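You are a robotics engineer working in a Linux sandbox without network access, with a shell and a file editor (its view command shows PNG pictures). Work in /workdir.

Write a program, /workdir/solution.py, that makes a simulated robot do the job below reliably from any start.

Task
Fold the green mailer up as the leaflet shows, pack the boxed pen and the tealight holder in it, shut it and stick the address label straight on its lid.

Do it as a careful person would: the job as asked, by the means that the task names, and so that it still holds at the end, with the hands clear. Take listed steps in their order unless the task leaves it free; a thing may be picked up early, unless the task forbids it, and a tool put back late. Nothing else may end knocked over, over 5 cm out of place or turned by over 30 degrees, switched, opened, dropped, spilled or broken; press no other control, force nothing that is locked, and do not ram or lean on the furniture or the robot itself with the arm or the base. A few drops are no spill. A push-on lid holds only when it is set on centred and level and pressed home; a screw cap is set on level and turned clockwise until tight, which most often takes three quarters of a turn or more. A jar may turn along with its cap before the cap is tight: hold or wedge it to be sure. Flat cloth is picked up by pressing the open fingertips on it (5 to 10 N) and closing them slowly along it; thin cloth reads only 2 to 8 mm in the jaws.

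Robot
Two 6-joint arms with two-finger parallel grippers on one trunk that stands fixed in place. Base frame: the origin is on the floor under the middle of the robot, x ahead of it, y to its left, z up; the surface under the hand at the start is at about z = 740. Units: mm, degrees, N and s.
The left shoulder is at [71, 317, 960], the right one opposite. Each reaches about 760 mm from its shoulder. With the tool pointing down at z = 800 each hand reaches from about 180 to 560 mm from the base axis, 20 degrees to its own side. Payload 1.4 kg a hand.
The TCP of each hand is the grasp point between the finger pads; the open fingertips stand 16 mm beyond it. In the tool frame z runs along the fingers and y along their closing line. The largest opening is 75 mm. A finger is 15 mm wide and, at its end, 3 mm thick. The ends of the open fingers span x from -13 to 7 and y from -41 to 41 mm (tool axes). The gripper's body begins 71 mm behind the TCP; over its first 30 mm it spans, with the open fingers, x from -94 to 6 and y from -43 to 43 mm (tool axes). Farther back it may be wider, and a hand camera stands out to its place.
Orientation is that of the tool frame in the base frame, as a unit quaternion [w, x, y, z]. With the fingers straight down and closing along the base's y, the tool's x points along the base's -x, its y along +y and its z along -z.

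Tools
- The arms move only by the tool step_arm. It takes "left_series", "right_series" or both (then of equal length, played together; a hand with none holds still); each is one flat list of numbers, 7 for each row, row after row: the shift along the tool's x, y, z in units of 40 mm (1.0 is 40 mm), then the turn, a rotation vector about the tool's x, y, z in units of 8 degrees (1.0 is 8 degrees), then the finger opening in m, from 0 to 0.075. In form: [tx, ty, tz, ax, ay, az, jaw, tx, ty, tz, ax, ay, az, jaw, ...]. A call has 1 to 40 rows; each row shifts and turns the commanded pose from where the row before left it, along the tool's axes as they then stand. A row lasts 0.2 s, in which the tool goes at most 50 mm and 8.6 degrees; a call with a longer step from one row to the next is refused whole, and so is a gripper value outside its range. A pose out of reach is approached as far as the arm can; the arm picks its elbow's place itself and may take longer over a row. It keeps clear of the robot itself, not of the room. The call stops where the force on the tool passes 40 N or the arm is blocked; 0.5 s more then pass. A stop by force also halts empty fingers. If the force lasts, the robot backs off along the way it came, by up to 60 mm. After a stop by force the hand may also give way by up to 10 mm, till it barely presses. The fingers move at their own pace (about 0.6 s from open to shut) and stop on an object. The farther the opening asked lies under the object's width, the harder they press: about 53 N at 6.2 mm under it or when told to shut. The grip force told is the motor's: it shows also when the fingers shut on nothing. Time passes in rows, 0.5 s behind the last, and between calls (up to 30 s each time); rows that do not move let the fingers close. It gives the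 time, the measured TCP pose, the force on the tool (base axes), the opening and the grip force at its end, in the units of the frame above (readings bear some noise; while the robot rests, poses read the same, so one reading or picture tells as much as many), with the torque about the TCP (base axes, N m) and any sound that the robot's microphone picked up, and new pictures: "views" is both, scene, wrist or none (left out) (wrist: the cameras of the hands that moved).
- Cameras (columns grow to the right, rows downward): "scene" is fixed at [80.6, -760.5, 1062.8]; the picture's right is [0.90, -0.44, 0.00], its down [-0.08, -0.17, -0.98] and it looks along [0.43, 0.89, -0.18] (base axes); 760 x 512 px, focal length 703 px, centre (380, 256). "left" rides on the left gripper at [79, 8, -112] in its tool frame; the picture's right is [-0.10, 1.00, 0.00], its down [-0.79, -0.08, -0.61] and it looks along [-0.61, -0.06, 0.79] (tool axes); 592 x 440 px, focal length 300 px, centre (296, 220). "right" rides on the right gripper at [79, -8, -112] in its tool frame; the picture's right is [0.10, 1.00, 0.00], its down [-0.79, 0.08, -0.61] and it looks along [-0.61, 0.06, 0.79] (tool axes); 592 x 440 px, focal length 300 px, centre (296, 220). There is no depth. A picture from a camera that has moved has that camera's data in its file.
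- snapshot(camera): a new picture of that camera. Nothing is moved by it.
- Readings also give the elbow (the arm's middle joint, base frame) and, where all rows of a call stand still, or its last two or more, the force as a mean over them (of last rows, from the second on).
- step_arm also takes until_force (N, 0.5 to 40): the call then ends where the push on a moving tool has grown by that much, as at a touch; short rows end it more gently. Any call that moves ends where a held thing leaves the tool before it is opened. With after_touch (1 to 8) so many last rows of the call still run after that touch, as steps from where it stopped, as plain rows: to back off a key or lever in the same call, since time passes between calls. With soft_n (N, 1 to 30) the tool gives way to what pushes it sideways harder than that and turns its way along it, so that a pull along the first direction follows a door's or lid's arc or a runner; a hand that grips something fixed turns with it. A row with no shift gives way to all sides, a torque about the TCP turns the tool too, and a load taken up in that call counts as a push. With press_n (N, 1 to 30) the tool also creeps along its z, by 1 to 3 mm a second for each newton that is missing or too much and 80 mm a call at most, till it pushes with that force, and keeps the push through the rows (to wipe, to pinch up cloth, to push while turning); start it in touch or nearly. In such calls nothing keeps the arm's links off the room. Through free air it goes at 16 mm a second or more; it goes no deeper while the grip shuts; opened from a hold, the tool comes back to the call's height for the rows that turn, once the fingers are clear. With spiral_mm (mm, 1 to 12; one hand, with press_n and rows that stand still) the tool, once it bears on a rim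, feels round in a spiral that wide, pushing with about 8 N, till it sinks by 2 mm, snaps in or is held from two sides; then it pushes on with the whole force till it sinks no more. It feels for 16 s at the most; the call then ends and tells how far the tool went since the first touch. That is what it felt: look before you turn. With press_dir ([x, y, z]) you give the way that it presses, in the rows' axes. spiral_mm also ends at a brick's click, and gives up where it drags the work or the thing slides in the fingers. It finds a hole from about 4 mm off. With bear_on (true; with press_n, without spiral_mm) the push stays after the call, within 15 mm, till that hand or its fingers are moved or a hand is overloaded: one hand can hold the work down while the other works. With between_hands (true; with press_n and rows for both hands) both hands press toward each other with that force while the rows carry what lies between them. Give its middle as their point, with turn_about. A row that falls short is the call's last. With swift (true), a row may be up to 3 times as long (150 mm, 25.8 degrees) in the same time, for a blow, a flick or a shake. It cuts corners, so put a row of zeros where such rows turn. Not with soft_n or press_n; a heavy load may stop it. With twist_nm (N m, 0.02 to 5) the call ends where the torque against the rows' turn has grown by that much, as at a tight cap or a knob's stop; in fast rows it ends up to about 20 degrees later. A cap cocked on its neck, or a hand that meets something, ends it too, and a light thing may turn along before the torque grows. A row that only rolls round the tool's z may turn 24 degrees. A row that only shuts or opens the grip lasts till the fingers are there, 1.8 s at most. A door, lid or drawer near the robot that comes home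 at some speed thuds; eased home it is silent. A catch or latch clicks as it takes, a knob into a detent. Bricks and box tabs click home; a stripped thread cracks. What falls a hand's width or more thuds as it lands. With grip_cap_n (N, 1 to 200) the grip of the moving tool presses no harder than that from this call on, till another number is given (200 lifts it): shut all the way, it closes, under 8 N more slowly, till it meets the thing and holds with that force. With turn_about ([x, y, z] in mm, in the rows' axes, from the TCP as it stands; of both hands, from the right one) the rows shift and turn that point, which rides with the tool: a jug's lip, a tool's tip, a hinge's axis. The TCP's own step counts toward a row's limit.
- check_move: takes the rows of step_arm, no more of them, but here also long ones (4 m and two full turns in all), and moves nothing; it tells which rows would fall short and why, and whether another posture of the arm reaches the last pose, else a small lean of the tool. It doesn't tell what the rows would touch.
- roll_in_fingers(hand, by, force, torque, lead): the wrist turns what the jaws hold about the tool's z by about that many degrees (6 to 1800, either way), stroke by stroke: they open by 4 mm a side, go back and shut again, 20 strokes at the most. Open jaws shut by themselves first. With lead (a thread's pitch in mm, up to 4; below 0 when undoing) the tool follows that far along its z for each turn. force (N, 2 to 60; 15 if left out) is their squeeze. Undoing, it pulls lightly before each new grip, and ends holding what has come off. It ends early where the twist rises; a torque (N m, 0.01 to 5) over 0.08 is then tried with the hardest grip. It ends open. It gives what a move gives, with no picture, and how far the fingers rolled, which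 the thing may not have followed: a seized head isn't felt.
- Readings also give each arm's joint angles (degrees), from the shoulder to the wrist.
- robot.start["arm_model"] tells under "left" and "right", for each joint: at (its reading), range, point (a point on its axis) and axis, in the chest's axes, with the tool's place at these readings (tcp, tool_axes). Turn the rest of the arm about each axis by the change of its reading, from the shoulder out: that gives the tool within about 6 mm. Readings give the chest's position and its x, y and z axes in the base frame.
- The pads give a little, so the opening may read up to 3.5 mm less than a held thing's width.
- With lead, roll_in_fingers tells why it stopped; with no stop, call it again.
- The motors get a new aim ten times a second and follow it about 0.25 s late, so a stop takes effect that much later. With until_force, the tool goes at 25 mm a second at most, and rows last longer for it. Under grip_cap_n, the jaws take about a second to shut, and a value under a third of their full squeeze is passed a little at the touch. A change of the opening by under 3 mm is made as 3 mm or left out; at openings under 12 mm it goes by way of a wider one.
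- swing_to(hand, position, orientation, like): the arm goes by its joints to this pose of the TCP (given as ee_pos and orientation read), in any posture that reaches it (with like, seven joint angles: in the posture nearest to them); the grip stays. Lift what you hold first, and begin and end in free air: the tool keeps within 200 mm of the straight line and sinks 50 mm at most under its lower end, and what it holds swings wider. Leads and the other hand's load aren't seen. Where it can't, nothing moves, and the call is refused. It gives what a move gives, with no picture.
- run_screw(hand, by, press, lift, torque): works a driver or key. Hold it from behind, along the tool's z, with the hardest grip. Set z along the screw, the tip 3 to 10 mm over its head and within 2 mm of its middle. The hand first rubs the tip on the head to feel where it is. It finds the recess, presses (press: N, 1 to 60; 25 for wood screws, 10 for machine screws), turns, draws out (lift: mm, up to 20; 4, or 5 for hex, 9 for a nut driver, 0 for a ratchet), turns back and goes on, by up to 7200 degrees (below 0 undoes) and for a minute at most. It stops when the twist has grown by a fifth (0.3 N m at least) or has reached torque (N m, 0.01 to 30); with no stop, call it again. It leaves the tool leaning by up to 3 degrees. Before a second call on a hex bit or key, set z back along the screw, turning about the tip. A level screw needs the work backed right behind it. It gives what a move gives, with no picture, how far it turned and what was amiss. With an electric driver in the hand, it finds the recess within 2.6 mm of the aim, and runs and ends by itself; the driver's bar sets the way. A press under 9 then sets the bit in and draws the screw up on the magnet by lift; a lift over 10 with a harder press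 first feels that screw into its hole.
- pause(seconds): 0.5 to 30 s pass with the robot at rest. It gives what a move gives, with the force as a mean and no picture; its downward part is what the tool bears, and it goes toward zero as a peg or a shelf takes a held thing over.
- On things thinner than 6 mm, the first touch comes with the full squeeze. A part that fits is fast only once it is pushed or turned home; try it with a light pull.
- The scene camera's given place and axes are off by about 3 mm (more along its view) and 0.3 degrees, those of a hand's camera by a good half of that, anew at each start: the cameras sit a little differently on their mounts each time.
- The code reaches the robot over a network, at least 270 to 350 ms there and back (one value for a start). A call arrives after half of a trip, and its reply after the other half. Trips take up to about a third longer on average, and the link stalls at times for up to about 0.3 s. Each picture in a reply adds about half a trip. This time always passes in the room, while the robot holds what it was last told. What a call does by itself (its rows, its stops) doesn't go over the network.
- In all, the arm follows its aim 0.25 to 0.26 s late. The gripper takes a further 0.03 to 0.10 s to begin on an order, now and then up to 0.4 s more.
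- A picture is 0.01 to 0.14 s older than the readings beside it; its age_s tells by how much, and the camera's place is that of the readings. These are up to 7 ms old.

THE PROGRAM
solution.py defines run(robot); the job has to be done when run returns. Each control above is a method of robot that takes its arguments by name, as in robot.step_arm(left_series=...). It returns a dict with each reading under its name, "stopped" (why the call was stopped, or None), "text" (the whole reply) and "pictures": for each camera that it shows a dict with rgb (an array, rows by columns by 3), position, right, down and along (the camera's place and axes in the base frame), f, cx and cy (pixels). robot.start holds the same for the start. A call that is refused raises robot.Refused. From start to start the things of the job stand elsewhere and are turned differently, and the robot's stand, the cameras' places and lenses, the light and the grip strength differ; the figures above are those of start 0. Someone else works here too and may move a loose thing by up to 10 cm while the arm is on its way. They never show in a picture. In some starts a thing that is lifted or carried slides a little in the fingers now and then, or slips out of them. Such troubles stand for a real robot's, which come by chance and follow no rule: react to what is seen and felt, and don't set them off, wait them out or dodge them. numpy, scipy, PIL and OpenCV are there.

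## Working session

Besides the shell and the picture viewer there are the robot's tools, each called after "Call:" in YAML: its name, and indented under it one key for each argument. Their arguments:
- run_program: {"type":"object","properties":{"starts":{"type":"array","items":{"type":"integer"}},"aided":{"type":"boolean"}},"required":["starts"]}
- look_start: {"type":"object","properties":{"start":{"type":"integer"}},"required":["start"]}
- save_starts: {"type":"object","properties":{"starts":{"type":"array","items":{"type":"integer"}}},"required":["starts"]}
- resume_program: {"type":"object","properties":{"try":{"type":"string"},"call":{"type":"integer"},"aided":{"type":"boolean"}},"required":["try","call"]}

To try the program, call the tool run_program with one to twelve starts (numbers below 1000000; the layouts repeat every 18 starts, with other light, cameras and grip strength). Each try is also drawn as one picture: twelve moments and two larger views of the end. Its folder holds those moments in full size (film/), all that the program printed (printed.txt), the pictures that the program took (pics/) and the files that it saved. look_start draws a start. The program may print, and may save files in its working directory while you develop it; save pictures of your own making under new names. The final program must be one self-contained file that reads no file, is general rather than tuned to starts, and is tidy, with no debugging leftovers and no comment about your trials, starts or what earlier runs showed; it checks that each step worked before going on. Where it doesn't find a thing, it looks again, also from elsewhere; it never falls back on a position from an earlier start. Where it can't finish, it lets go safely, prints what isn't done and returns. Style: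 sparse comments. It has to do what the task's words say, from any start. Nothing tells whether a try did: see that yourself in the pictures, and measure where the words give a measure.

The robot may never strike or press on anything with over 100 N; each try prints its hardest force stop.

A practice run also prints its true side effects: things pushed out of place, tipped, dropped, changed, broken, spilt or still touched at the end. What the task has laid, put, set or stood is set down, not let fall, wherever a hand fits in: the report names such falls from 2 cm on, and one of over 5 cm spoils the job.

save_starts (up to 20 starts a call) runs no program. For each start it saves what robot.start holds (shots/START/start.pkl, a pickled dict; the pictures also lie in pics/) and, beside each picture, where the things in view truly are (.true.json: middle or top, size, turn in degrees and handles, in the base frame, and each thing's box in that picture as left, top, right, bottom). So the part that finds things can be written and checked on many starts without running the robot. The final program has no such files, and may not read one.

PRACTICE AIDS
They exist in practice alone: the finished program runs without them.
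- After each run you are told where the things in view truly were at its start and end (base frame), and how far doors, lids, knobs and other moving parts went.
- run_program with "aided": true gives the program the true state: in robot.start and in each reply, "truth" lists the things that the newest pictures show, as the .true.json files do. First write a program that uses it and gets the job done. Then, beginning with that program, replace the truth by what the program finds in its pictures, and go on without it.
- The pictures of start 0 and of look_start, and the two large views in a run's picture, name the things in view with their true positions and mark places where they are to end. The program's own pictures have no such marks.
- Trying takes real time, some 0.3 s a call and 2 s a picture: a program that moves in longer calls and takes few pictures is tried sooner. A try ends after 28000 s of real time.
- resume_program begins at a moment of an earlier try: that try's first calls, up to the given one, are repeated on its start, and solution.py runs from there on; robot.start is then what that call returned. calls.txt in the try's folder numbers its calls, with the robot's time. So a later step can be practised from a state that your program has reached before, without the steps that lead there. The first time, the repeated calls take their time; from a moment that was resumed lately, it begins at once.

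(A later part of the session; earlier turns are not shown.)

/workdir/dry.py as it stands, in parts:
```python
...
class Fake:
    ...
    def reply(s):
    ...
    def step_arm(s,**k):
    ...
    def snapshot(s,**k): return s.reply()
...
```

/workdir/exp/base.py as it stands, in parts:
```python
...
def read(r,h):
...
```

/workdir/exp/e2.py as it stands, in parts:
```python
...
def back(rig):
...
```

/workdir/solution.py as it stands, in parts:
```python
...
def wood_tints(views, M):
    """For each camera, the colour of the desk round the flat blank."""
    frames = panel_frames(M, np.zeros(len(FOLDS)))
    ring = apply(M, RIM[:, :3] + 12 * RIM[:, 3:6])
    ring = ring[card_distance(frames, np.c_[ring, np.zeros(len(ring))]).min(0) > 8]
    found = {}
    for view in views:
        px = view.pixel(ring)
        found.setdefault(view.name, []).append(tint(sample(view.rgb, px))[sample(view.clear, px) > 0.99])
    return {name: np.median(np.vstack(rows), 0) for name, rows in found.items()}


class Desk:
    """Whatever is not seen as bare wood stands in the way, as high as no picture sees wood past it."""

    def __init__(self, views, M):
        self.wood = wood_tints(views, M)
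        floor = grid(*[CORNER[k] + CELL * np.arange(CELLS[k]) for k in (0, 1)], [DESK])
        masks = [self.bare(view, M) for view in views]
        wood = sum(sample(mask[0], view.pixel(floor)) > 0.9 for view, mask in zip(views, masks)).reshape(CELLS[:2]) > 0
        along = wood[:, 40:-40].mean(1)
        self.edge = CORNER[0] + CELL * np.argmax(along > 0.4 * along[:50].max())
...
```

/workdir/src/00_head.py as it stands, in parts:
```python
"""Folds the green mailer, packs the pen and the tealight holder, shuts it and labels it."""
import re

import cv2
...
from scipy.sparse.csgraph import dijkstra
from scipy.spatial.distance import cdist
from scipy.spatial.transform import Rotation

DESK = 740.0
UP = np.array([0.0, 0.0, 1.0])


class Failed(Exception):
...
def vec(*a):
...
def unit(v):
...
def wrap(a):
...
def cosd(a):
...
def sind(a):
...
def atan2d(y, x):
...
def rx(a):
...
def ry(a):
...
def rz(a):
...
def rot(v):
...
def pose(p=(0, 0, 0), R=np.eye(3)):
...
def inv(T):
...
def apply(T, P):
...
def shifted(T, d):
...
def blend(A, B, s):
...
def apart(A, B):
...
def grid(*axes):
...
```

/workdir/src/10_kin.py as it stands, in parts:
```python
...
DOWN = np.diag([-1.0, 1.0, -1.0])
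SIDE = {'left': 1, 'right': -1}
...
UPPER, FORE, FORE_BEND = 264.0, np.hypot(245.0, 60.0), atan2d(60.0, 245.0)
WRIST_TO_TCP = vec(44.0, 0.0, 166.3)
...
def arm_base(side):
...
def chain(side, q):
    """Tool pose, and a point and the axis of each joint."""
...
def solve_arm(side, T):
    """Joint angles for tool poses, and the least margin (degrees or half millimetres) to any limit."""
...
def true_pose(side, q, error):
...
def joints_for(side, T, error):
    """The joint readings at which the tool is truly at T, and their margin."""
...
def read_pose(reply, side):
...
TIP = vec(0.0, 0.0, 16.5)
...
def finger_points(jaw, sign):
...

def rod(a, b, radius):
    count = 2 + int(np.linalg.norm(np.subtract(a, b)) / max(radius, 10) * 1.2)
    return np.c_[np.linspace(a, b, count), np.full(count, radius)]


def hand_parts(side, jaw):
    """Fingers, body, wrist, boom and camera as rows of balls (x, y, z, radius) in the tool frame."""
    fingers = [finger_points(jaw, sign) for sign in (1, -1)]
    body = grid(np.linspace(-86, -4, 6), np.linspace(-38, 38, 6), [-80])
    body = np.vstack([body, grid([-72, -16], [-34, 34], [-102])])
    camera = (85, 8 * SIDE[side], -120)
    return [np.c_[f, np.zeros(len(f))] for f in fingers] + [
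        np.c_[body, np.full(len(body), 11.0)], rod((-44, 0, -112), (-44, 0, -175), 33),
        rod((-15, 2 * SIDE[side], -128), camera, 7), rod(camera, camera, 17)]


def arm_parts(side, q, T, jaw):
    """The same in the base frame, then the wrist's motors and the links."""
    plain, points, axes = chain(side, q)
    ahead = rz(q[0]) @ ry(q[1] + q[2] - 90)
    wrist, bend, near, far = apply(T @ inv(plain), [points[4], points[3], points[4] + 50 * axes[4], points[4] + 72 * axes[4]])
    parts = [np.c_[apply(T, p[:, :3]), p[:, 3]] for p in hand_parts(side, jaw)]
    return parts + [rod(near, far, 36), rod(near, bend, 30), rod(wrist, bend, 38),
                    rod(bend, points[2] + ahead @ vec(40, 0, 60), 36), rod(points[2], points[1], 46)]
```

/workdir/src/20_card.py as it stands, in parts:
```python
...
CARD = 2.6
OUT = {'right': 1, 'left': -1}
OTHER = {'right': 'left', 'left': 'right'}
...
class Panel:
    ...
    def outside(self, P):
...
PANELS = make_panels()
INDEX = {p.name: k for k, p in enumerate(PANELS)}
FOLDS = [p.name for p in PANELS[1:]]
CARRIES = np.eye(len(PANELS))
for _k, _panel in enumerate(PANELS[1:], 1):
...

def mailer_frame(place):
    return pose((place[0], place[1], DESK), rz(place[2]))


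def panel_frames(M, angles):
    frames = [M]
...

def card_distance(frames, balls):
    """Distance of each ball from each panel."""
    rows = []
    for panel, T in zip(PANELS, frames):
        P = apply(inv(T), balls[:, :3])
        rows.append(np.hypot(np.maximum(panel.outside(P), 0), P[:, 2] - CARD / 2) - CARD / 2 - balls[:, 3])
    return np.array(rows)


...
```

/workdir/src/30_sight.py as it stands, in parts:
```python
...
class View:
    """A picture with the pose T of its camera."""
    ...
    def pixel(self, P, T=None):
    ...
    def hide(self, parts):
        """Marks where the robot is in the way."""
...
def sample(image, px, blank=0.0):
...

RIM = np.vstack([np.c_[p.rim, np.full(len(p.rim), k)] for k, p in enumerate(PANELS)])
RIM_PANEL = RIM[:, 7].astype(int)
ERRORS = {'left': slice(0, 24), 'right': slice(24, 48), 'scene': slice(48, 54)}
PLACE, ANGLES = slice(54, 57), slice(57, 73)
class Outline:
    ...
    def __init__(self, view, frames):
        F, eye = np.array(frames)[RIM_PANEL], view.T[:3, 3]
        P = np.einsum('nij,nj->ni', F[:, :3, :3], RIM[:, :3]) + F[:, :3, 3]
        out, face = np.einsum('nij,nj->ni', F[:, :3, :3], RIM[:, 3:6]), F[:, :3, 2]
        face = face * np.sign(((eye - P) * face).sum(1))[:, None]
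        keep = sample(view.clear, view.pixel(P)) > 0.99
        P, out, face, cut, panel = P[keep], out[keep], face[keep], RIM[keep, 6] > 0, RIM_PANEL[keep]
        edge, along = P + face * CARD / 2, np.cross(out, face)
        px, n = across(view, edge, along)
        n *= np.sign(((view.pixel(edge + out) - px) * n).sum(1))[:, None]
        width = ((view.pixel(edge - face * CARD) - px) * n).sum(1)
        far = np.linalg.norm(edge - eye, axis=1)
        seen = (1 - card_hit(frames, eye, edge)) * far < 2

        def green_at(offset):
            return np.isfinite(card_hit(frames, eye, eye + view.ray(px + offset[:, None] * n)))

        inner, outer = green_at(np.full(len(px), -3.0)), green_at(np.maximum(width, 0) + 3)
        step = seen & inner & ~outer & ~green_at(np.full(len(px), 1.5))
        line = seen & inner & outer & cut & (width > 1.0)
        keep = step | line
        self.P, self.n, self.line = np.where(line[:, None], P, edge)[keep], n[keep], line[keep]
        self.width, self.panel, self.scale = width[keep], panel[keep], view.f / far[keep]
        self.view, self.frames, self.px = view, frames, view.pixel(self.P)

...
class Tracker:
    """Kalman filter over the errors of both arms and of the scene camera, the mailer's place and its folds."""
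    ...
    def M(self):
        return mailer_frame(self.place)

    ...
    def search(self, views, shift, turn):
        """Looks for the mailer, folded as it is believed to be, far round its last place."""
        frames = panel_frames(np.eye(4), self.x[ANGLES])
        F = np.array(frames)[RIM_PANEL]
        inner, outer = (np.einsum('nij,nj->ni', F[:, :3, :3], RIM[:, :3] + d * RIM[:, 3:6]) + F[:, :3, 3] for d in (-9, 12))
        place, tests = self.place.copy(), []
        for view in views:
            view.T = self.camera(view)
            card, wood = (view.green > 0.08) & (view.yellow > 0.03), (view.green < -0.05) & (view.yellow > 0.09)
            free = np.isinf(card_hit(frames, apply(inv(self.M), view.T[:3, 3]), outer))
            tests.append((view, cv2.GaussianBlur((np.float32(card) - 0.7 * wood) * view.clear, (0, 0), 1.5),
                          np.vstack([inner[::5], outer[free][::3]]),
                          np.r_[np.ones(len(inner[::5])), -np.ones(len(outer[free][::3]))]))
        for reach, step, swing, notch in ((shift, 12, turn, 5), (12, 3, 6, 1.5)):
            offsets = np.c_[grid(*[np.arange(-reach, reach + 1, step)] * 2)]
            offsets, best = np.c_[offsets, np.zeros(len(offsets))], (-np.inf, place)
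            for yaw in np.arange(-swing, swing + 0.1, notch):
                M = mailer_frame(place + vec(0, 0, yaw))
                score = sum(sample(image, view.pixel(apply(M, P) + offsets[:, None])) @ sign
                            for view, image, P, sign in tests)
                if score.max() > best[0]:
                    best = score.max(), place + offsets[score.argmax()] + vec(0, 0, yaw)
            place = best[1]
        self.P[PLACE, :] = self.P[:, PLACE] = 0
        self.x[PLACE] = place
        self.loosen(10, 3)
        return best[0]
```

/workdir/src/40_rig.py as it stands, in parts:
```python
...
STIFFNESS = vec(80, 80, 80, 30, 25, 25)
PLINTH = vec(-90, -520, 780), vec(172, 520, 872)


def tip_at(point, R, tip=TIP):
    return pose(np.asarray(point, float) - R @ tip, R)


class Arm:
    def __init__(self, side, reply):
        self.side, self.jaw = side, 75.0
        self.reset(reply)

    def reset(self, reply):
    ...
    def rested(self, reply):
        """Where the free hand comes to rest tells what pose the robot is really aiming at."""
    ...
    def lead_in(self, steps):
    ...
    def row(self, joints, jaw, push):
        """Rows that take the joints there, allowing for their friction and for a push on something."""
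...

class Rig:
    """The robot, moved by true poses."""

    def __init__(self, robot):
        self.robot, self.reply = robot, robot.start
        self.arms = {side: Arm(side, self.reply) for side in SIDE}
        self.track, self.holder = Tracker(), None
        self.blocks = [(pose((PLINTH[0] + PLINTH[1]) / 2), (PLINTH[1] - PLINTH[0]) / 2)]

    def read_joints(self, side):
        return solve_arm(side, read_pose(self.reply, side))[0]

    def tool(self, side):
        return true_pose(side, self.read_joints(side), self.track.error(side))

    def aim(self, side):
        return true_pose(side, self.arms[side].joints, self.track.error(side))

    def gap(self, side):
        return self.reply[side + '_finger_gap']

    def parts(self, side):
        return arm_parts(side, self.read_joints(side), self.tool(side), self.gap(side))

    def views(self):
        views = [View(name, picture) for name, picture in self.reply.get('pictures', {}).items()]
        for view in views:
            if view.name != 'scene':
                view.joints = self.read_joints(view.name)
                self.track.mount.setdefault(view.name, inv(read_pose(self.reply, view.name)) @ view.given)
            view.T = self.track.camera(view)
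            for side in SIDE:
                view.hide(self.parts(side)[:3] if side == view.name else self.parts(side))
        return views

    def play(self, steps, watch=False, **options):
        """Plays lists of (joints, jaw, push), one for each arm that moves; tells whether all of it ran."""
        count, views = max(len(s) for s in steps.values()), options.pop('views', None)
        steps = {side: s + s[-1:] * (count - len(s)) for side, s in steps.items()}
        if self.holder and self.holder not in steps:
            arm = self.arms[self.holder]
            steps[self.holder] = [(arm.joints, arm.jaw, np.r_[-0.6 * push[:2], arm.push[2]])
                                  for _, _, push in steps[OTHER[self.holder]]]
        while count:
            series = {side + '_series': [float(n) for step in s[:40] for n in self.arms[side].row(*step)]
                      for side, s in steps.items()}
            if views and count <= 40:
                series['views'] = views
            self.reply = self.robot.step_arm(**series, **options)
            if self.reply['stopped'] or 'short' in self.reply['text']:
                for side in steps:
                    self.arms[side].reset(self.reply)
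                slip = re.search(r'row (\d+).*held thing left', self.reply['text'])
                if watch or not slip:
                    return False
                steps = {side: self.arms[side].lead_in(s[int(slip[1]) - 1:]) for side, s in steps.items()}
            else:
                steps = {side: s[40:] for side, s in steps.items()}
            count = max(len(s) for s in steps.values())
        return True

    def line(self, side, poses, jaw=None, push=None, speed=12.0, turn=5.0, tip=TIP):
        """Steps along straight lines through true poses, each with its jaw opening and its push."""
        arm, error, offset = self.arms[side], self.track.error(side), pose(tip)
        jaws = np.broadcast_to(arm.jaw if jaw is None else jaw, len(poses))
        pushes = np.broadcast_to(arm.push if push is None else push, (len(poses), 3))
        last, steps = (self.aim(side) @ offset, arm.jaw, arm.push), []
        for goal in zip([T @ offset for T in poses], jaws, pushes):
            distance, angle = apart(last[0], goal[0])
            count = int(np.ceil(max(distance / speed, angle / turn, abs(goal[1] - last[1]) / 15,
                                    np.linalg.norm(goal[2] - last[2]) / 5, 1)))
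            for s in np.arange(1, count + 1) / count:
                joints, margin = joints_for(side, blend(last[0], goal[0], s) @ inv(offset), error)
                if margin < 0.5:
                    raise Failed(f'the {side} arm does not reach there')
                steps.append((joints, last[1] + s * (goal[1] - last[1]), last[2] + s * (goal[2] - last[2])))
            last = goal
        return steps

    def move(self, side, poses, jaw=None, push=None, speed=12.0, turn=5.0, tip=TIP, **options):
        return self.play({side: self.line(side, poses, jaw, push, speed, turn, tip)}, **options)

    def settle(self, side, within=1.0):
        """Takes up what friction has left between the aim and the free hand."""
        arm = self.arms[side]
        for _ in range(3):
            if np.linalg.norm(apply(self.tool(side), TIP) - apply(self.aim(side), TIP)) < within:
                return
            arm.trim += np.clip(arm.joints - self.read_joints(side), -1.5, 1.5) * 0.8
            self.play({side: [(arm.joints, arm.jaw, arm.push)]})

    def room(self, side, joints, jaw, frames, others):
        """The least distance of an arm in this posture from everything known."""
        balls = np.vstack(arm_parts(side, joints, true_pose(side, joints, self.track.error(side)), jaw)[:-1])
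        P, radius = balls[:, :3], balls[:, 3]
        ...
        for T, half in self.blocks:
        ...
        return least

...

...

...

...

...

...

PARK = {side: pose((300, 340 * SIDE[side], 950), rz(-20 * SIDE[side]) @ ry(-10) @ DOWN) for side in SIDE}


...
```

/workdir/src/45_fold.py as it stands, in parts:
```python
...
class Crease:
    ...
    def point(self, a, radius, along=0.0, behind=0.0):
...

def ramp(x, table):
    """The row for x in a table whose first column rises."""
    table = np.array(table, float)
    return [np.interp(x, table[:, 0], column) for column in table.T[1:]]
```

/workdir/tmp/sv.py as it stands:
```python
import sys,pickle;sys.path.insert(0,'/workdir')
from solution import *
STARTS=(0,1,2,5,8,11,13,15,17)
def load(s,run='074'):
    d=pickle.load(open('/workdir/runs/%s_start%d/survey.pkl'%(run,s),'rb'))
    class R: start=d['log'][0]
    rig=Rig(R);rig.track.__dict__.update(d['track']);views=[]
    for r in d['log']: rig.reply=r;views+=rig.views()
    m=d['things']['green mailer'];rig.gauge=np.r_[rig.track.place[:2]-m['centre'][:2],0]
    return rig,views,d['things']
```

View /tmp/m.png

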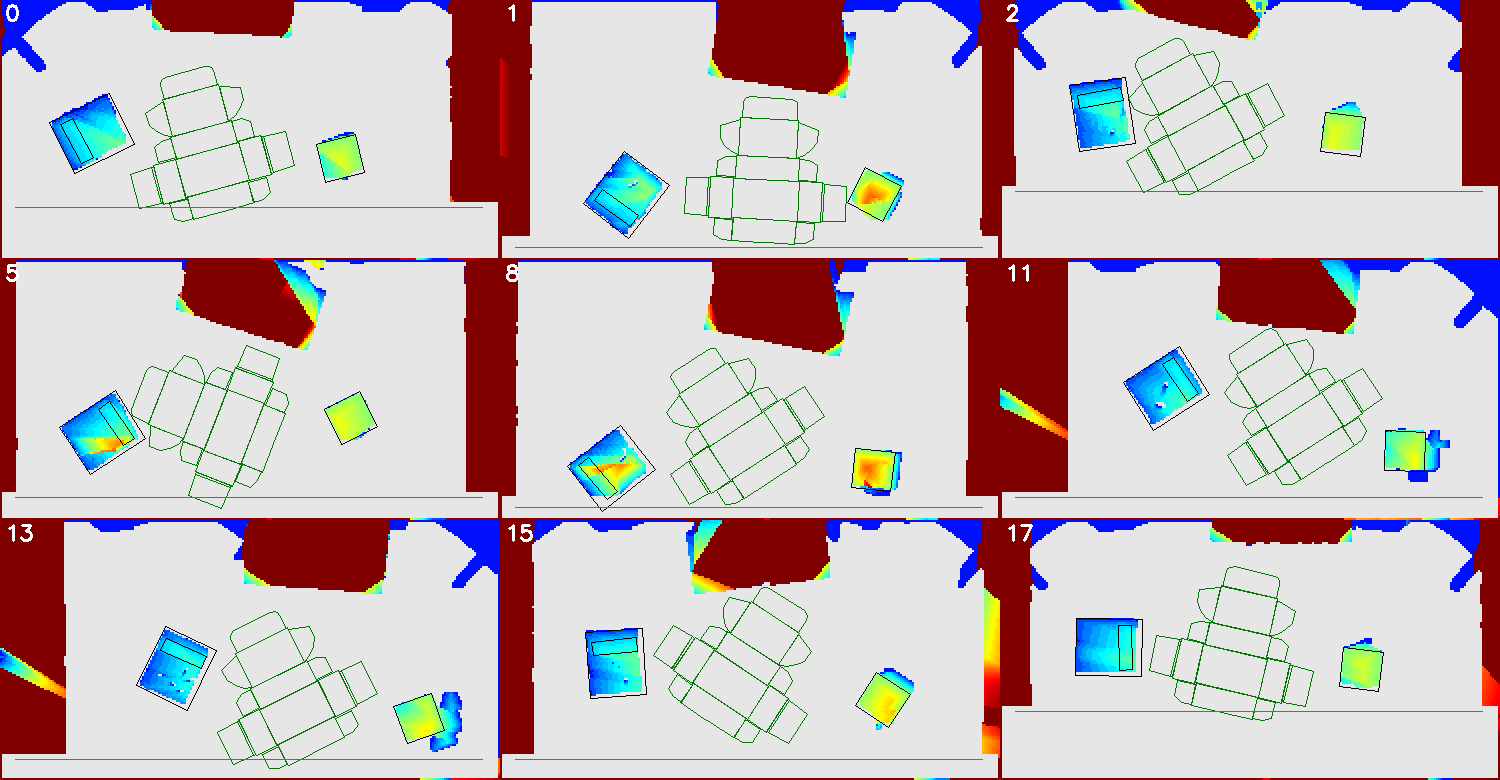

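```bash
cd /workdir && rm -f /tmp/m.png && cat > tmp/t1.py <<'EOF'
exec(open('/workdir/tmp/sv.py').read())
tiles=[]
for s in (2,17,11):
    rig,views,th=load(s);q=th['order board'];print(q)
    T=pose(q['centre']+rig.gauge,rz(q['yaw']));C=apply(T,[(85,100,4),(-85,100,4),(-85,-100,4),(85,-100,4)])
    def inside(v): px=v.pixel(C);return ((px>0)&(px<[590,440])).all()*cv2.contourArea(np.float32(px))
    v=max([v for v in views if v.name!='scene'],key=inside);px=v.pixel(C);c=px.mean(0).astype(int)
    im=cv2.resize(np.uint8(v.rgb[...,::-1]),None,fx=2.2,fy=2.2)
    for p in px: cv2.circle(im,(int(p[0]*2.2),int(p[1]*2.2)),3,(0,0,255),-1)
    im=np.pad(im,((260,260),(260,260),(0,0)));x,y=(c*2.2).astype(int);tiles.append(im[y:y+520,x:x+520])
cv2.imwrite('/tmp/m.png',np.hstack(tiles))
EOF
python3 tmp/t1.py
```

```text
{'name': 'order board', 'centre': [555.0, 432.0, 744.0], 'size': [170.0, 200.0, 9.0], 'yaw': -82.0, 'tilt': 0, 'foot_top_z': [740.0, 749.0]}
{'name': 'order board', 'centre': [515.0, 412.0, 744.0], 'size': [170.0, 200.0, 9.0], 'yaw': 179.0, 'tilt': 0, 'foot_top_z': [740.0, 749.0]}
{'name': 'order board', 'centre': [508.0, 251.0, 744.0], 'size': [170.0, 200.0, 9.0], 'yaw': -147.0, 'tilt': 0, 'foot_top_z': [740.0, 749.0]}
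```

View /tmp/m.png

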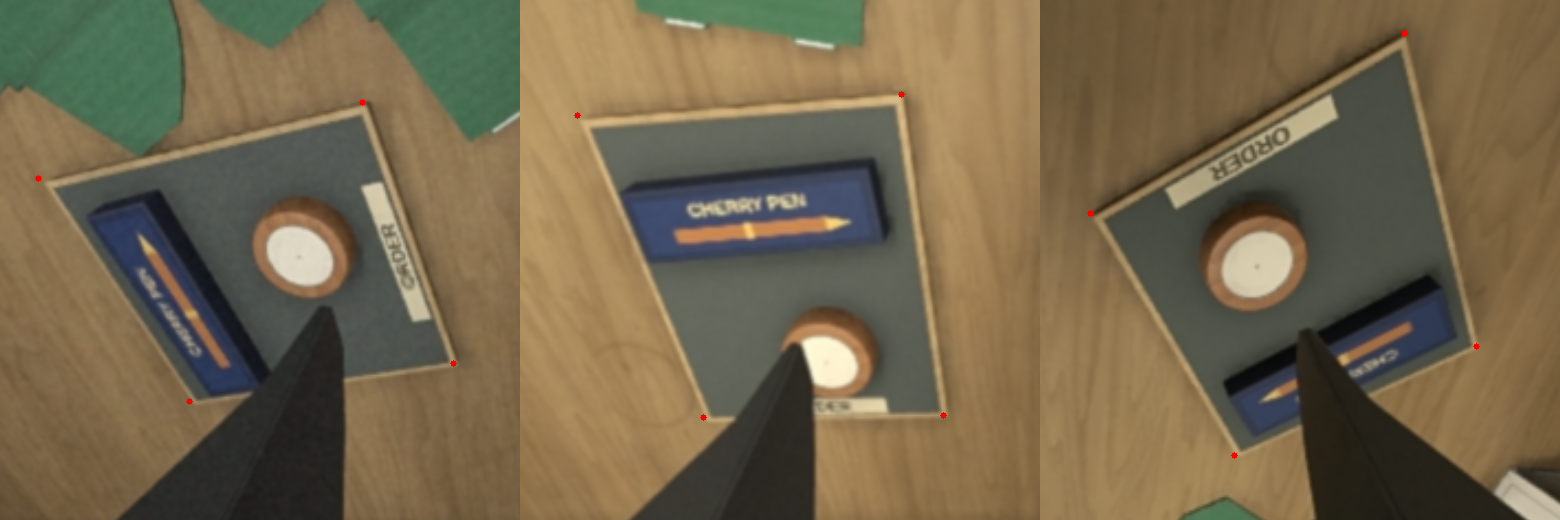

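```bash
cd /workdir && python3 - <<'EOF'
p='src/00_head.py';s=open(p).read()
s=s.replace("import re\n","import copy\nimport functools\nimport re\n").replace("from scipy.spatial.distance import cdist\n","")
s=s.replace("UP = np.array([0.0, 0.0, 1.0])\n","UP, FREE = np.array([0.0, 0.0, 1.0]), np.zeros(3)\n")
s+='''

def ramp(x, table):
    """The row for x in a table whose first column rises."""
    table = np.array(table, float)
    return [np.interp(x, table[:, 0], column) for column in table.T[1:]]


def lying(place, z=DESK):
    """The frame, or frames, of something at x, y and yaw."""
    x, y, yaw = np.moveaxis(np.asarray(place, float), -1, 0)
    T = np.zeros(x.shape + (4, 4)) + pose(UP * z)
    T[..., 0, 3], T[..., 1, 3], T[..., 1, 0], T[..., 0, 1] = x, y, sind(yaw), -sind(yaw)
    T[..., 0, 0] = T[..., 1, 1] = cosd(yaw)
    return T
'''
open(p,'w').write(s)

p='src/10_kin.py';s=open(p).read()
s=s[:s.index("def rod(")]+'''def rod(a, b, radius):
    count = 2 + int(np.linalg.norm(np.subtract(a, b), axis=-1).max() / max(radius, 10) * 1.2)
    line = np.linspace(a, b, count, axis=-2)
    return np.concatenate([line, np.full(line.shape[:-1] + (1,), radius)], -1)


def moved(T, balls):
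    P = balls[..., :3] @ np.swapaxes(T[..., :3, :3], -1, -2) + T[..., None, :3, 3]
    return np.concatenate([P, np.broadcast_to(balls[..., 3:], P.shape[:-1] + (1,))], -1)


def between(A, B):
    """The least gap between two sets of balls."""
    P, Q = A[..., :3], B[..., :3]
    squares = (P * P).sum(-1)[..., None] + (Q * Q).sum(-1)[..., None, :] - 2 * P @ np.swapaxes(Q, -1, -2)
    return (np.sqrt(np.abs(squares)) - A[..., 3:] - B[..., None, :, 3]).min((-1, -2))


@functools.lru_cache(None)
def hand_parts(side, jaw):
    """Fingers, body, wrist, boom and camera as rows of balls (x, y, z, radius) in the tool frame."""
    fingers = [finger_points(jaw, sign) for sign in (1, -1)]
    body = grid(np.linspace(-86, -4, 6), np.linspace(-38, 38, 6), [-80])
    body = np.vstack([body, grid([-72, -16], [-34, 34], [-102])])
    camera = (85, 8 * SIDE[side], -120)
    return [np.c_[f, np.zeros(len(f))] for f in fingers] + [
        np.c_[body, np.full(len(body), 11.0)], rod((-44, 0, -112), (-44, 0, -175), 33),
        rod((-15, 2 * SIDE[side], -128), camera, 7), rod(camera, camera, 17)]


def arm_parts(side, T, jaw):
    """The same for a pose or a stack of poses, then the wrist's motors, the forearm and the upper arm."""
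    q = solve_arm(side, T)[0]

    def toward(angle):
        return np.stack([sind(angle) * cosd(q[..., 0]), sind(angle) * sind(q[..., 0]), cosd(angle)], -1)

    slope, pitch = q[..., 1] + q[..., 2], q[..., 1:4].sum(-1) - 180
    wrist, shoulder = T[..., :3, 3] - T[..., :3, :3] @ WRIST_TO_TCP, arm_base(side) + 20 * toward(0 * pitch + 90)
    bend, elbow = wrist + 74 * toward(pitch), shoulder + UPPER * toward(q[..., 1])
    near, far = wrist + 50 * toward(pitch + 90), wrist + 72 * toward(pitch + 90)
    return [moved(T, part) for part in hand_parts(side, round(jaw))] + [
        rod(near, far, 36), rod(near, bend, 30), rod(wrist, bend, 38),
        rod(bend, elbow + 40 * toward(slope) + 60 * toward(slope - 90), 36), rod(elbow, shoulder, 46)]


def joined(parts):
    return np.concatenate(parts, -2)
'''
open(p,'w').write(s)

p='src/20_card.py';s=open(p).read()
s=s.replace('''def mailer_frame(place):
    return pose((place[0], place[1], DESK), rz(place[2]))


''','')
s=s.replace('''def card_distance(frames, balls):
    """Distance of each ball from each panel."""
    rows = []
    for panel, T in zip(PANELS, frames):
        P = apply(inv(T), balls[:, :3])
        rows.append(np.hypot(np.maximum(panel.outside(P), 0), P[:, 2] - CARD / 2) - CARD / 2 - balls[:, 3])
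    return np.array(rows)
''','''def shaped(folds):
    return panel_frames(np.eye(4), [folds.get(name, 0.0) for name in FOLDS])


def folded(panel, **folds):
    """Takes a panel of the flat blank to where these folds bring it."""
    return shaped({name.replace('_', ' '): angle for name, angle in folds.items()})[INDEX[panel]]


def card_distance(frames, balls):
    """Distance of each ball from the nearest panel."""
    rows = []
    for panel, T in zip(PANELS, frames):
        P = apply(inv(T), balls[..., :3])
        rows.append(np.hypot(np.maximum(panel.outside(P), 0), P[..., 2] - CARD / 2))
    return np.min(rows, 0) - CARD / 2 - balls[..., 3]


def on_panels(frames, P, panel):
    F = np.array(frames)[panel]
    return np.einsum('nij,nj->ni', F[:, :3, :3], P) + F[:, :3, 3]
''')
s=s.replace("CARRIES = np.eye(len(PANELS))","RIM = np.vstack([p.rim for p in PANELS])\nRIM_PANEL = np.concatenate([np.full(len(p.rim), k) for k, p in enumerate(PANELS)])\nCARRIES = np.eye(len(PANELS))")
open(p,'w').write(s)

p='src/30_sight.py';s=open(p).read()
s=s.replace("""RIM = np.vstack([np.c_[p.rim, np.full(len(p.rim), k)] for k, p in enumerate(PANELS)])
RIM_PANEL = RIM[:, 7].astype(int)
""","").replace("mailer_frame","lying")
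s=s.replace("""        P = np.einsum('nij,nj->ni', F[:, :3, :3], RIM[:, :3]) + F[:, :3, 3]
""","""        P = on_panels(frames, RIM[:, :3], RIM_PANEL)
""")
s=s.replace("""        F = np.array(frames)[RIM_PANEL]
        inner, outer = (np.einsum('nij,nj->ni', F[:, :3, :3], RIM[:, :3] + d * RIM[:, 3:6]) + F[:, :3, 3] for d in (-9, 12))
""","""        inner, outer = (on_panels(frames, RIM[:, :3] + d * RIM[:, 3:6], RIM_PANEL) for d in (-9, 12))
""")
open(p,'w').write(s)
EOF
cat > src/34_desk.py <<'EOF'
# ---------------------------------------------------------------- the room on the desk

CELL = 6.0
CORNER, CELLS = vec(120, -750, DESK), (130, 250, 50)
PLINTH = pose((41, 0, 826)), vec(131, 520, 46)


def tint(rgb):
    r, g, b = np.moveaxis(np.log(rgb + 6), -1, 0)
    return np.stack([r - g, g - b, g], -1)


def wood_tints(views, M):
    """For each camera, the colour of the desk round the flat blank."""
    ring = RIM[:, :3] + 12 * RIM[:, 3:6]
    ring = apply(M, ring[card_distance(shaped({}), np.c_[ring, np.zeros(len(ring))]) > 8])
    found = {}
    for view in views:
        px = view.pixel(ring)
        found.setdefault(view.name, []).append(tint(sample(view.rgb, px))[sample(view.clear, px) > 0.99])
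    return {name: np.median(np.vstack(rows), 0) for name, rows in found.items()}


def block_distance(block, P):
    T, half = block
    return np.linalg.norm(np.maximum(np.abs(apply(inv(T), P)) - half, 0), axis=-1)


class Desk:
    """Whatever is not seen as bare wood stands in the way, as high as no picture sees wood past it."""

    def __init__(self, views, M):
        self.wood = wood_tints(views, M)
        floor = self.cells()[..., 0, :].reshape(-1, 3)
        masks = [self.bare(view, M) for view in views]
        wood = sum(sample(mask[0], view.pixel(floor)) > 0.9 for view, mask in zip(views, masks)).reshape(CELLS[:2]) > 0
        along = wood[:, 40:-40].mean(1)
        self.edge = CORNER[0] + CELL * np.argmax(along > 0.4 * along[:50].max())
        taken, self.solid = floor[:, 0] > max(self.edge + 15, 190), np.zeros(CELLS, bool)
        for level in range(CELLS[2]):
            for view, mask in zip(views, masks):
                P = floor[taken] + UP * CELL * level
                ray = view.T[:3, 3] - P
                flat = ray[:, 2] < (0.2 if level else 0.45) * np.linalg.norm(ray, axis=1)
                taken[taken] = flat | (sample(mask[1], view.pixel(P)) < 0.9)
            if not level:
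                taken = ndimage.binary_opening(taken.reshape(CELLS[:2]), np.ones((3, 3)), border_value=1).ravel()
            self.solid[..., level] = taken.reshape(CELLS[:2])
        self.furnish([])

    @staticmethod
    def cells():
        return (CORNER + CELL * grid(*[np.arange(count) for count in CELLS])).reshape(CELLS + (3,))

    def bare(self, view, M):
        off = tint(view.rgb) - self.wood[view.name]
        wood = (np.abs(off[..., 0]) < 0.09) & (np.abs(off[..., 1]) < 0.16) & (np.abs(off[..., 2] + 0.1) < 0.7)
        card = np.zeros(wood.shape, np.uint8)
        for panel in PANELS:
            px = view.pixel(apply(M, panel.corners))
            if px.min() > -1e4:
                cv2.fillConvexPoly(card, np.int32(px), 1)
        card = cv2.dilate(card, np.ones((9, 9))) & (view.green > -0.03)
        return [cv2.morphologyEx(mask * view.clear, cv2.MORPH_OPEN, np.ones((5, 5))) for mask in (wood, wood | (card > 0))]

    def furnish(self, blocks):
        """Puts blocks of known size in the place of the low heaps that stand there."""
        cells = self.cells()
        for block in blocks:
            near = block_distance(block, cells[..., 0, :] + UP * (block[0][2, 3] - DESK)) < 60
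            self.solid[near & ~self.solid[..., -1]] = False
        gaps = [block_distance(block, cells) for block in blocks + [PLINTH]]
        self.field = np.float32(np.min(gaps + [ndimage.distance_transform_edt(~self.solid, CELL) - CELL], 0))

    def distance(self, balls):
        cell = np.rint((balls[..., :3] - CORNER) / CELL).astype(int)
        inside = np.clip(cell, 0, np.subtract(CELLS, 1))
        above = CELL * np.maximum(cell[..., 2] - inside[..., 2], 0)
        return self.field[inside[..., 0], inside[..., 1], inside[..., 2]] + above - balls[..., 3]
EOF
cat > src/36_things.py <<'EOF'
# ---------------------------------------------------------------- the things on the desk

TRAY_TOP, FEEDER_TOP = 9.0, 75.0


def soft(x):
    return np.clip(x, 0, 1)


def whiteness(off):
    return soft((off[..., 2] - off[..., 1] + 0.05) / 0.3) * soft((-0.04 - off[..., 0]) / 0.06)


def plan_view(views, images, P):
    """The images' mean at points of a level plane; steep views count most."""
    total, count = 0.0, 1e-4
    for view, image in zip(views, images):
        px, ray = view.pixel(P), view.T[:3, 3] - P
        weight = (ray[:, 2] ** 2 / (ray * ray).sum(1)) ** 3 * sample(view.clear, px)
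        total, count = total + weight * sample(image, px), count + weight
    return np.float32(total / count).reshape(int(len(P) ** 0.5), -1)


class Thing:
    """Known by the colour of its top against a band round it; half is half its length and width, or its radius."""

    def __init__(self, name, half, height, least, likeness):
        self.name, self.half, self.height, self.least, self.likeness = name, vec(*half), height, least, likeness
        self.round = len(half) == 1

    def template(self, yaw, step):
        count = int((np.linalg.norm(self.half) + 10) / step)
        P = grid(*[step * np.arange(-count, count + 1)] * 2) @ rz(yaw)[:2, :2]
        beyond = np.linalg.norm(P, axis=1) - self.half if self.round else (np.abs(P) - self.half).max(1)
        inside = soft(0.5 - beyond / 3)
        band, rim = soft(0.5 - (beyond - 8) / 3) - inside, inside * soft(0.5 + (beyond + 8) / 3)
        return np.float32((inside / inside.sum() + rim / rim.sum()) / 2 - band / band.sum()).reshape(2 * count + 1, -1)

    def locate(self, views, wood, near, reach, foot):
        """Its place (x, y, yaw) if it stands so high over the desk, and a score from 0 to 1."""
        images = [np.float32(self.likeness(tint(view.rgb) - wood[view.name])) for view in views]
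        place, yaws = vec(*near[:2], 0), np.arange(-180, 0, 7.5)
        for reach, step in ((reach, 3.0), (6, 0.75)):
            span = np.arange(-1, 1, step / (reach + self.half.max() + 24)) * (reach + self.half.max() + 24)
            P = grid(place[0] + span, place[1] + span, [DESK + foot + self.height])
            plan, best = plan_view(views, images, P), 0.0
            if not self.round:
                plan = cv2.morphologyEx(plan, cv2.MORPH_CLOSE, np.ones((2 * int(7 / step) + 1,) * 2))
            for yaw in [0.0] if self.round else yaws:
                score = cv2.filter2D(plan, -1, self.template(yaw, step), borderType=cv2.BORDER_CONSTANT)
                if score.max() > best:
                    best, place = score.max(), vec(*P[score.argmax(), :2], yaw)
            yaws = place[2] + np.arange(-6, 6.1, 0.5)
        return place, best


PEN = Thing('boxed pen', (67.5, 20), 17, 0.38, lambda off: soft((-0.44 - off[..., 1]) / 0.16))
TEALIGHT = Thing('tealight holder', (18.5,), 20, 0.52, lambda off: (whiteness(off) - soft(off[..., 0] / 0.1 + 0.2)) / 2)
LABEL = Thing('address label', (32, 43), 0, 0.58, whiteness)
TRAY = Thing('tray', (81, 96), 0, 0.4, lambda off: soft((-0.06 - off[..., 0]) / 0.08) * soft((off[..., 0] + 0.62) / 0.1))


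def stock(views, desk):
    """Finds the things, and enters them in the map of the desk."""
    places = {}
    for thing, foot in ((PEN, TRAY_TOP), (TEALIGHT, TRAY_TOP), (TRAY, TRAY_TOP), (LABEL, FEEDER_TOP)):
        near, reach = (places[PEN], 110) if thing is TRAY else ((450, 0), 620)
        places[thing], score = thing.locate(views, desk.wood, near, reach, foot)
        if score < thing.least:
            raise Failed(f'the {thing.name} was not found')
    ahead, behind = desk.distance(moved(lying(places[LABEL]), np.array([(0, -70, 20, 0), (0, 70, 20, 0)])))
    places[LABEL][2] += 180 * (ahead < behind)
    sizes = {PEN: (68, 20, 28), TEALIGHT: (26, 26, 29), TRAY: (85, 100, TRAY_TOP), LABEL: (32, 43, FEEDER_TOP)}
    desk.furnish([(lying(places[thing]), vec(*half)) for thing, half in sizes.items()]
                 + [(lying(places[LABEL]) @ pose((0, 40, 0)), vec(60, 59, FEEDER_TOP))])
    return places
EOF
python3 - <<'EOF'
p='/workdir/src/40_rig.py';s=open(p).read()
head=s[:s.index("class Rig:")]
head=head.replace("PLINTH = vec(-90, -520, 780), vec(172, 520, 872)\n","PARK = {side: pose((300, 340 * SIDE[side], 950), rz(-20 * SIDE[side]) @ ry(-10) @ DOWN) for side in SIDE}\n")
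head=head.replace('''def tip_at(point, R, tip=TIP):
    return pose(np.asarray(point, float) - R @ tip, R)
''','''def touch(point, R, x=0.0, y=0.0):
    """The pose that brings the fingertips, or a spot beside them, to a point."""
    return pose(np.asarray(point, float) - R @ (TIP + vec(x, y, 0)), R)
''').replace("self.side, self.jaw = side, 75.0","self.side, self.jaw, self.load = side, 75.0, []")
open(p,'w').write(head+'''class Rig:
    """The robot, moved by true poses. A way is a list of stops: pose, jaw opening and push."""

    def __init__(self, robot):
        self.robot, self.reply = robot, robot.start
        self.arms = {side: Arm(side, self.reply) for side in SIDE}
        self.track, self.holder, self.desk, self.places, self.clicks = Tracker(), None, None, {}, 0

    def read_joints(self, side):
        return solve_arm(side, read_pose(self.reply, side))[0]

    def tool(self, side):
        return true_pose(side, self.read_joints(side), self.track.error(side))

    def aim(self, side):
        return true_pose(side, self.arms[side].joints, self.track.error(side))

    def gap(self, side):
        return self.reply[side + '_finger_gap']

    def parts(self, side):
        return arm_parts(side, self.tool(side), self.gap(side))

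    def views(self):
        views = [View(name, picture) for name, picture in self.reply.get('pictures', {}).items()]
        for view in views:
            if view.name != 'scene':
                view.joints = self.read_joints(view.name)
                self.track.mount.setdefault(view.name, inv(read_pose(self.reply, view.name)) @ view.given)
            view.T = self.track.camera(view)
            for side in SIDE:
                view.hide(self.parts(side)[:3] if side == view.name else self.parts(side))
        return views

    def snap(self, *cameras):
        """Pictures from these cameras; those of the last move are used where there are any."""
        for camera in cameras:
            pictures = self.reply.get('pictures') or {}
            if camera not in pictures:
                self.reply = {**self.reply, 'pictures': {**pictures, **self.robot.snapshot(camera=camera)['pictures']}}
        return self.views()

    def play(self, steps, watch=False, views=None, **options):
        """Plays lists of (joints, jaw, push), one for each arm that moves, in the same time."""
        count = max(len(s) for s in steps.values())
        steps = {side: [s[k] for k in np.rint(np.linspace(0, len(s) - 1, count)).astype(int)] for side, s in steps.items()}
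        if self.holder and self.holder not in steps:
            arm = self.arms[self.holder]
            steps[self.holder] = [(arm.joints, arm.jaw, np.r_[-0.6 * push[:2], arm.push[2]])
                                  for _, _, push in steps[OTHER[self.holder]]]
        while count:
            series = {side + '_series': [float(n) for step in s[:40] for n in self.arms[side].row(*step)]
                      for side, s in steps.items()}
            if views and count <= 40:
                series['views'] = views
            try:
                self.reply = self.robot.step_arm(**series, **options)
                trouble = self.reply['stopped'] or 'short' in self.reply['text'] and 'a move fell short'
            except self.robot.Refused as refusal:
                trouble = str(refusal)
            self.clicks += 'click' in self.reply['text']
            if trouble:
                for side in steps:
                    self.arms[side].reset(self.reply)
                slip = re.search(r'row (\\d+).*held thing left', trouble)
                if watch or not slip:
                    raise Failed(trouble)
                steps = {side: self.arms[side].lead_in(s[int(slip[1]) - 1:]) for side, s in steps.items()}
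            else:
                steps = {side: s[40:] for side, s in steps.items()}
            count = max(len(s) for s in steps.values())

    def line(self, side, way, speed=12.0):
        """Steps along straight lines through the stops of a way."""
        arm, error, offset = self.arms[side], self.track.error(side), pose(TIP)
        last, steps = (self.aim(side) @ offset, arm.jaw, arm.push), []
        for goal in [(T @ offset, jaw, vec(*push)) for T, jaw, push in way]:
            distance, angle = apart(last[0], goal[0])
            count = int(np.ceil(max(distance / speed, angle / 5, abs(goal[1] - last[1]) / 15,
                                    np.linalg.norm(goal[2] - last[2]) / 5, 1)))
            for s in np.arange(1, count + 1) / count:
                joints, margin = joints_for(side, blend(last[0], goal[0], s) @ inv(offset), error)
                if margin < 0.5:
                    raise Failed(f'the {side} arm does not reach there')
                steps.append((joints, last[1] + s * (goal[1] - last[1]), last[2] + s * (goal[2] - last[2])))
            last = goal
        return steps

    def move(self, side, way, speed=12.0, **options):
        self.play({side: self.line(side, way, speed)}, **options)

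    def grip(self, side, jaw, rows=3, **options):
        arm = self.arms[side]
        self.play({side: [(arm.joints, jaw, arm.push)] * rows}, **options)

    def let_go(self, side, jaw=30, back=60, **options):
        T, self.holder = self.aim(side), None if self.holder == side else self.holder
        self.move(side, [(T, jaw / 2, FREE), (T, jaw, FREE), (T @ pose((0, 0, -back)), jaw, FREE)], **options)

    def settle(self, side, within=1.0):
        """Takes up what friction has left between the aim and the free hand."""
        arm = self.arms[side]
        for _ in range(3):
            if np.linalg.norm(apply(self.tool(side), TIP) - apply(self.aim(side), TIP)) < within:
                return
            arm.trim += np.clip(arm.joints - self.read_joints(side), -1.5, 1.5) * 0.8
            self.play({side: [(arm.joints, arm.jaw, arm.push)]})

    def room(self, side, T, jaw):
        """The least distance of an arm from everything known, for a pose or a stack of poses."""
        balls = joined(arm_parts(side, T, jaw)[:-1] + [moved(T, load) for load in self.arms[side].load])
        things = self.desk.distance(balls) if self.desk else block_distance(PLINTH, balls[..., :3]) - balls[..., 3]
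        gaps = [balls[..., 2] - balls[..., 3] - DESK, card_distance(self.track.frames(), balls), things]
        return np.minimum(np.min(gaps, 0).min(-1), between(balls, joined(self.parts(OTHER[side]))) - 14)

    def route(self, side, goal, jaw):
        """Postures that take an arm to the goal through free air."""
        error, start = self.track.error(side), self.aim(side)
        last, margin = joints_for(side, goal, error)
        if margin < 0.5:
            raise Failed(f'the {side} arm does not reach there')
        ends = (start, self.room(side, start, self.arms[side].jaw)), (goal, self.room(side, goal, jaw))

        def spare(a, b):
            distance, angle = apart(chain(side, a)[0], chain(side, b)[0])
            T = np.array([true_pose(side, q, error) for q in np.linspace(a, b, 3 + int(max(distance / 18, angle / 8)))[1:]])
            need = [room - 2 + 0.1 * np.linalg.norm(T[:, :3, 3] - E[:3, 3], axis=1) for E, room in ends]
            return (self.room(side, T, jaw) - np.minimum(np.min(need, 0), 18)).min()

        def retreats(T):
            away = unit(arm_base(side) - T[:3, 3])
            poses = [shifted(T, UP * 60), T @ pose((0, 0, -70)), shifted(T, UP * 130), T @ pose((0, 0, -140)),
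                     shifted(T, vec(0, SIDE[side] * 90, 90)), shifted(T, away * 90 + UP * 70)]
            return [q for q, margin in (joints_for(side, P, error) for P in poses) if margin > 1]

        nodes = [self.arms[side].joints, last, solve_arm(side, PARK[side])[0]] + retreats(start) + retreats(goal)
        weights, known = vec(6, 5, 4, 2, 2, 1), {}
        cost = np.array([[20 + np.linalg.norm((a - b) * weights) for b in nodes] for a in nodes])
        while True:
            before, path = dijkstra(cost, indices=0, return_predecessors=True)[1], [1]
            while path[0] != 0:
                path.insert(0, before[path[0]])
            fresh = [leg for leg in zip(path[:-1], path[1:]) if leg not in known]
            if not fresh:
                return [nodes[k] for k in path]
            for i, k in fresh:
                known[i, k] = known[k, i] = spare(nodes[i], nodes[k])
                cost[i, k] = cost[k, i] = cost[i, k] + (known[i, k] < 0) * (3000 - 500 * known[i, k])

    def travel(self, side, goal, jaw=None, pace=1.0, **options):
        jaw = self.arms[side].jaw if jaw is None else jaw
        postures, steps = self.route(side, goal, jaw), []
        for a, b in zip(postures[:-1], postures[1:]):
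            poses = [chain(side, q)[0] for q in np.linspace(a, b, 9)]
            distance, angle = 8 * np.max([apart(A, B) for A, B in zip(poses[:-1], poses[1:])], axis=0)
            count = int(np.ceil(max(distance / 40, angle / 7, 0.01) / pace))
            steps += [(q, jaw, FREE) for q in np.linspace(a, b, count + 1)[1:]]
        self.play({side: steps + steps[-1:]}, **options)
        self.arms[side].rested(self.reply)

    def park(self, *sides):
        for side in sides:
            if apart(self.aim(side), PARK[side])[0] > 40:
                self.travel(side, PARK[side])


def stance(camera, out=0.0, back=0.0):
    """Fingers down; the camera sticks out toward an angle, and the tool leans outward and back."""
    return rot((-back, out, 0)) @ rz(camera) @ rx(180)


def natural(side, point, lean, spin=0.0):
    """The fingers at a point, pointing down and away from the shoulder."""
    way = point - arm_base(side)
    return touch(point, rz(atan2d(way[1], way[0])) @ ry(-lean) @ rz(spin * SIDE[side]) @ DOWN)


def mirrored(side, T):
    return vec(OUT[side], 1, 1, 1)[:, None] * T * vec(1, OUT[side], 1, 1)


class Hand:
    """A hand led in the mailer's frame as the right one would be; the left one does the mirror image."""

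    def __init__(self, rig, side):
        self.rig, self.side = rig, side

    @property
    def other(self):
        return Hand(self.rig, OTHER[self.side])

    def here(self):
        return mirrored(self.side, inv(self.rig.track.M) @ self.rig.tool(self.side))

    def travel(self, stop, **options):
        self.rig.travel(self.side, self.rig.track.M @ mirrored(self.side, stop[0]), stop[1], **options)

    def steps(self, way, speed=12.0, places=None):
        frames = lying([self.rig.track.place] * len(way) if places is None else places)
        return self.rig.line(self.side, [(M @ mirrored(self.side, T), jaw, M[:3, :3] @ (vec(OUT[self.side], 1, 1) * push))
                                         for M, (T, jaw, push) in zip(frames, way)], speed)

    def move(self, way, speed=12.0, places=None, **options):
        """With places, the hand takes the mailer along to one for each stop."""
        self.rig.play({self.side: self.steps(way, speed, places)}, **options)
        if places is not None:
            self.rig.track.x[PLACE] = places[-1]

    def check_hold(self, what, least=1.0):
        if self.rig.gap(self.side) < least:
            raise Failed(f'the {self.side} hand has not got the {what}')
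''')
EOF
git init -q . 2>/dev/null; printf 'runs\nshots\npics\ntmp/state\ntmp/*.pkl\n__pycache__\n' > .gitignore; rm src/45_fold.py src/50_job.py; python3 build.py && sed -i 's/mailer_frame/lying/g' tmp/*.py && cat > tmp/map.py <<'EOF'
exec(open('/workdir/tmp/sv.py').read())
import time
tiles=[]
for s in STARTS:
    rig,views,th=load(s);t=time.time();D=Desk(views,rig.track.M);pl=stock(views,D)
    o=[]
    for k,v in pl.items():
        q=th[k.name.replace('tray','order board')];e=v-vec(*q['centre'][:2],q['yaw'])-rig.gauge;e[2]=wrap(e[2]) if k is LABEL else (e[2]+90)%180-90;o.append('%s %s'%(k.name[:4],e.round()))
    print(s,'%.1fs'%(time.time()-t),D.edge,*o)
    H=(D.field<=1)[:,:,:].sum(-1)*6.
    im=cv2.applyColorMap(np.uint8(np.sqrt(H/300)*255),cv2.COLORMAP_JET);im[H==0]=230;im=np.ascontiguousarray(cv2.resize(im[::-1,::-1],None,fx=2,fy=2,interpolation=cv2.INTER_NEAREST))
    px=lambda p:(int((747-p[1])/3),int((897-p[0])/3))
    for p in PANELS: cv2.polylines(im,[np.int32([px(c) for c in apply(rig.track.M,p.corners)])],True,(0,120,0),1)
    cv2.line(im,px((D.edge,700)),px((D.edge,-700)),(255,0,255),1);cv2.putText(im,str(s),(5,20),0,.7,(255,255,255),2);tiles.append(im)
    pickle.dump((D.__dict__,rig.track.__dict__,th,{k.name:v for k,v in pl.items()}),open('/workdir/tmp/desk%d.pkl'%s,'wb'))
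cv2.imwrite('/tmp/m.png',np.vstack([np.hstack(tiles[i:i+3]) for i in range(0,9,3)]))
EOF
rm -f /tmp/m.png; python3 tmp/map.py
```

```text
0 5.1s 276.0 boxe [-3.  0.  1.] teal [ -2.   1. -26.] tray [-1.  1.  0.] addr [3. 2. 0.]
1 5.5s 156.0 boxe [4. 1. 0.] teal [  3.   0. -52.] tray [ 3.  2. -0.] addr [-2.  1. -0.]
2 5.6s 324.0 boxe [-3.  1.  0.] teal [-2.  0. 82.] tray [-2.  1.  0.] addr [3. 2. 0.]
5 5.3s 186.0 boxe [-0.  0.  0.] teal [ -0.   1. -33.] tray [1. 1. 0.] addr [ 1.  1. -0.]
8 5.1s 156.0 boxe [ 2. -0.  0.] teal [  2.   1. -38.] tray [2. 1. 0.] addr [-3. -0. -0.]
11 4.8s 186.0 boxe [1. 2. 0.] teal [  1.   0. -33.] tray [1. 0. 0.] addr [-0. -0.  0.]
13 4.7s 180.0 boxe [-1.  3.  0.] teal [ -0.   1. -64.] tray [-0.  1.  0.] addr [ 2. -0.  0.]
15 5.0s 180.0 boxe [ 0. -0.  0.] teal [ 1. -1. 86.] tray [ 2. -1.  0.] addr [ 1. -0. -0.]
17 4.7s 324.0 boxe [-1.  0.  0.] teal [-1.  1.  1.] tray [-1.  1.  0.] addr [ 2. -1.  0.]
```

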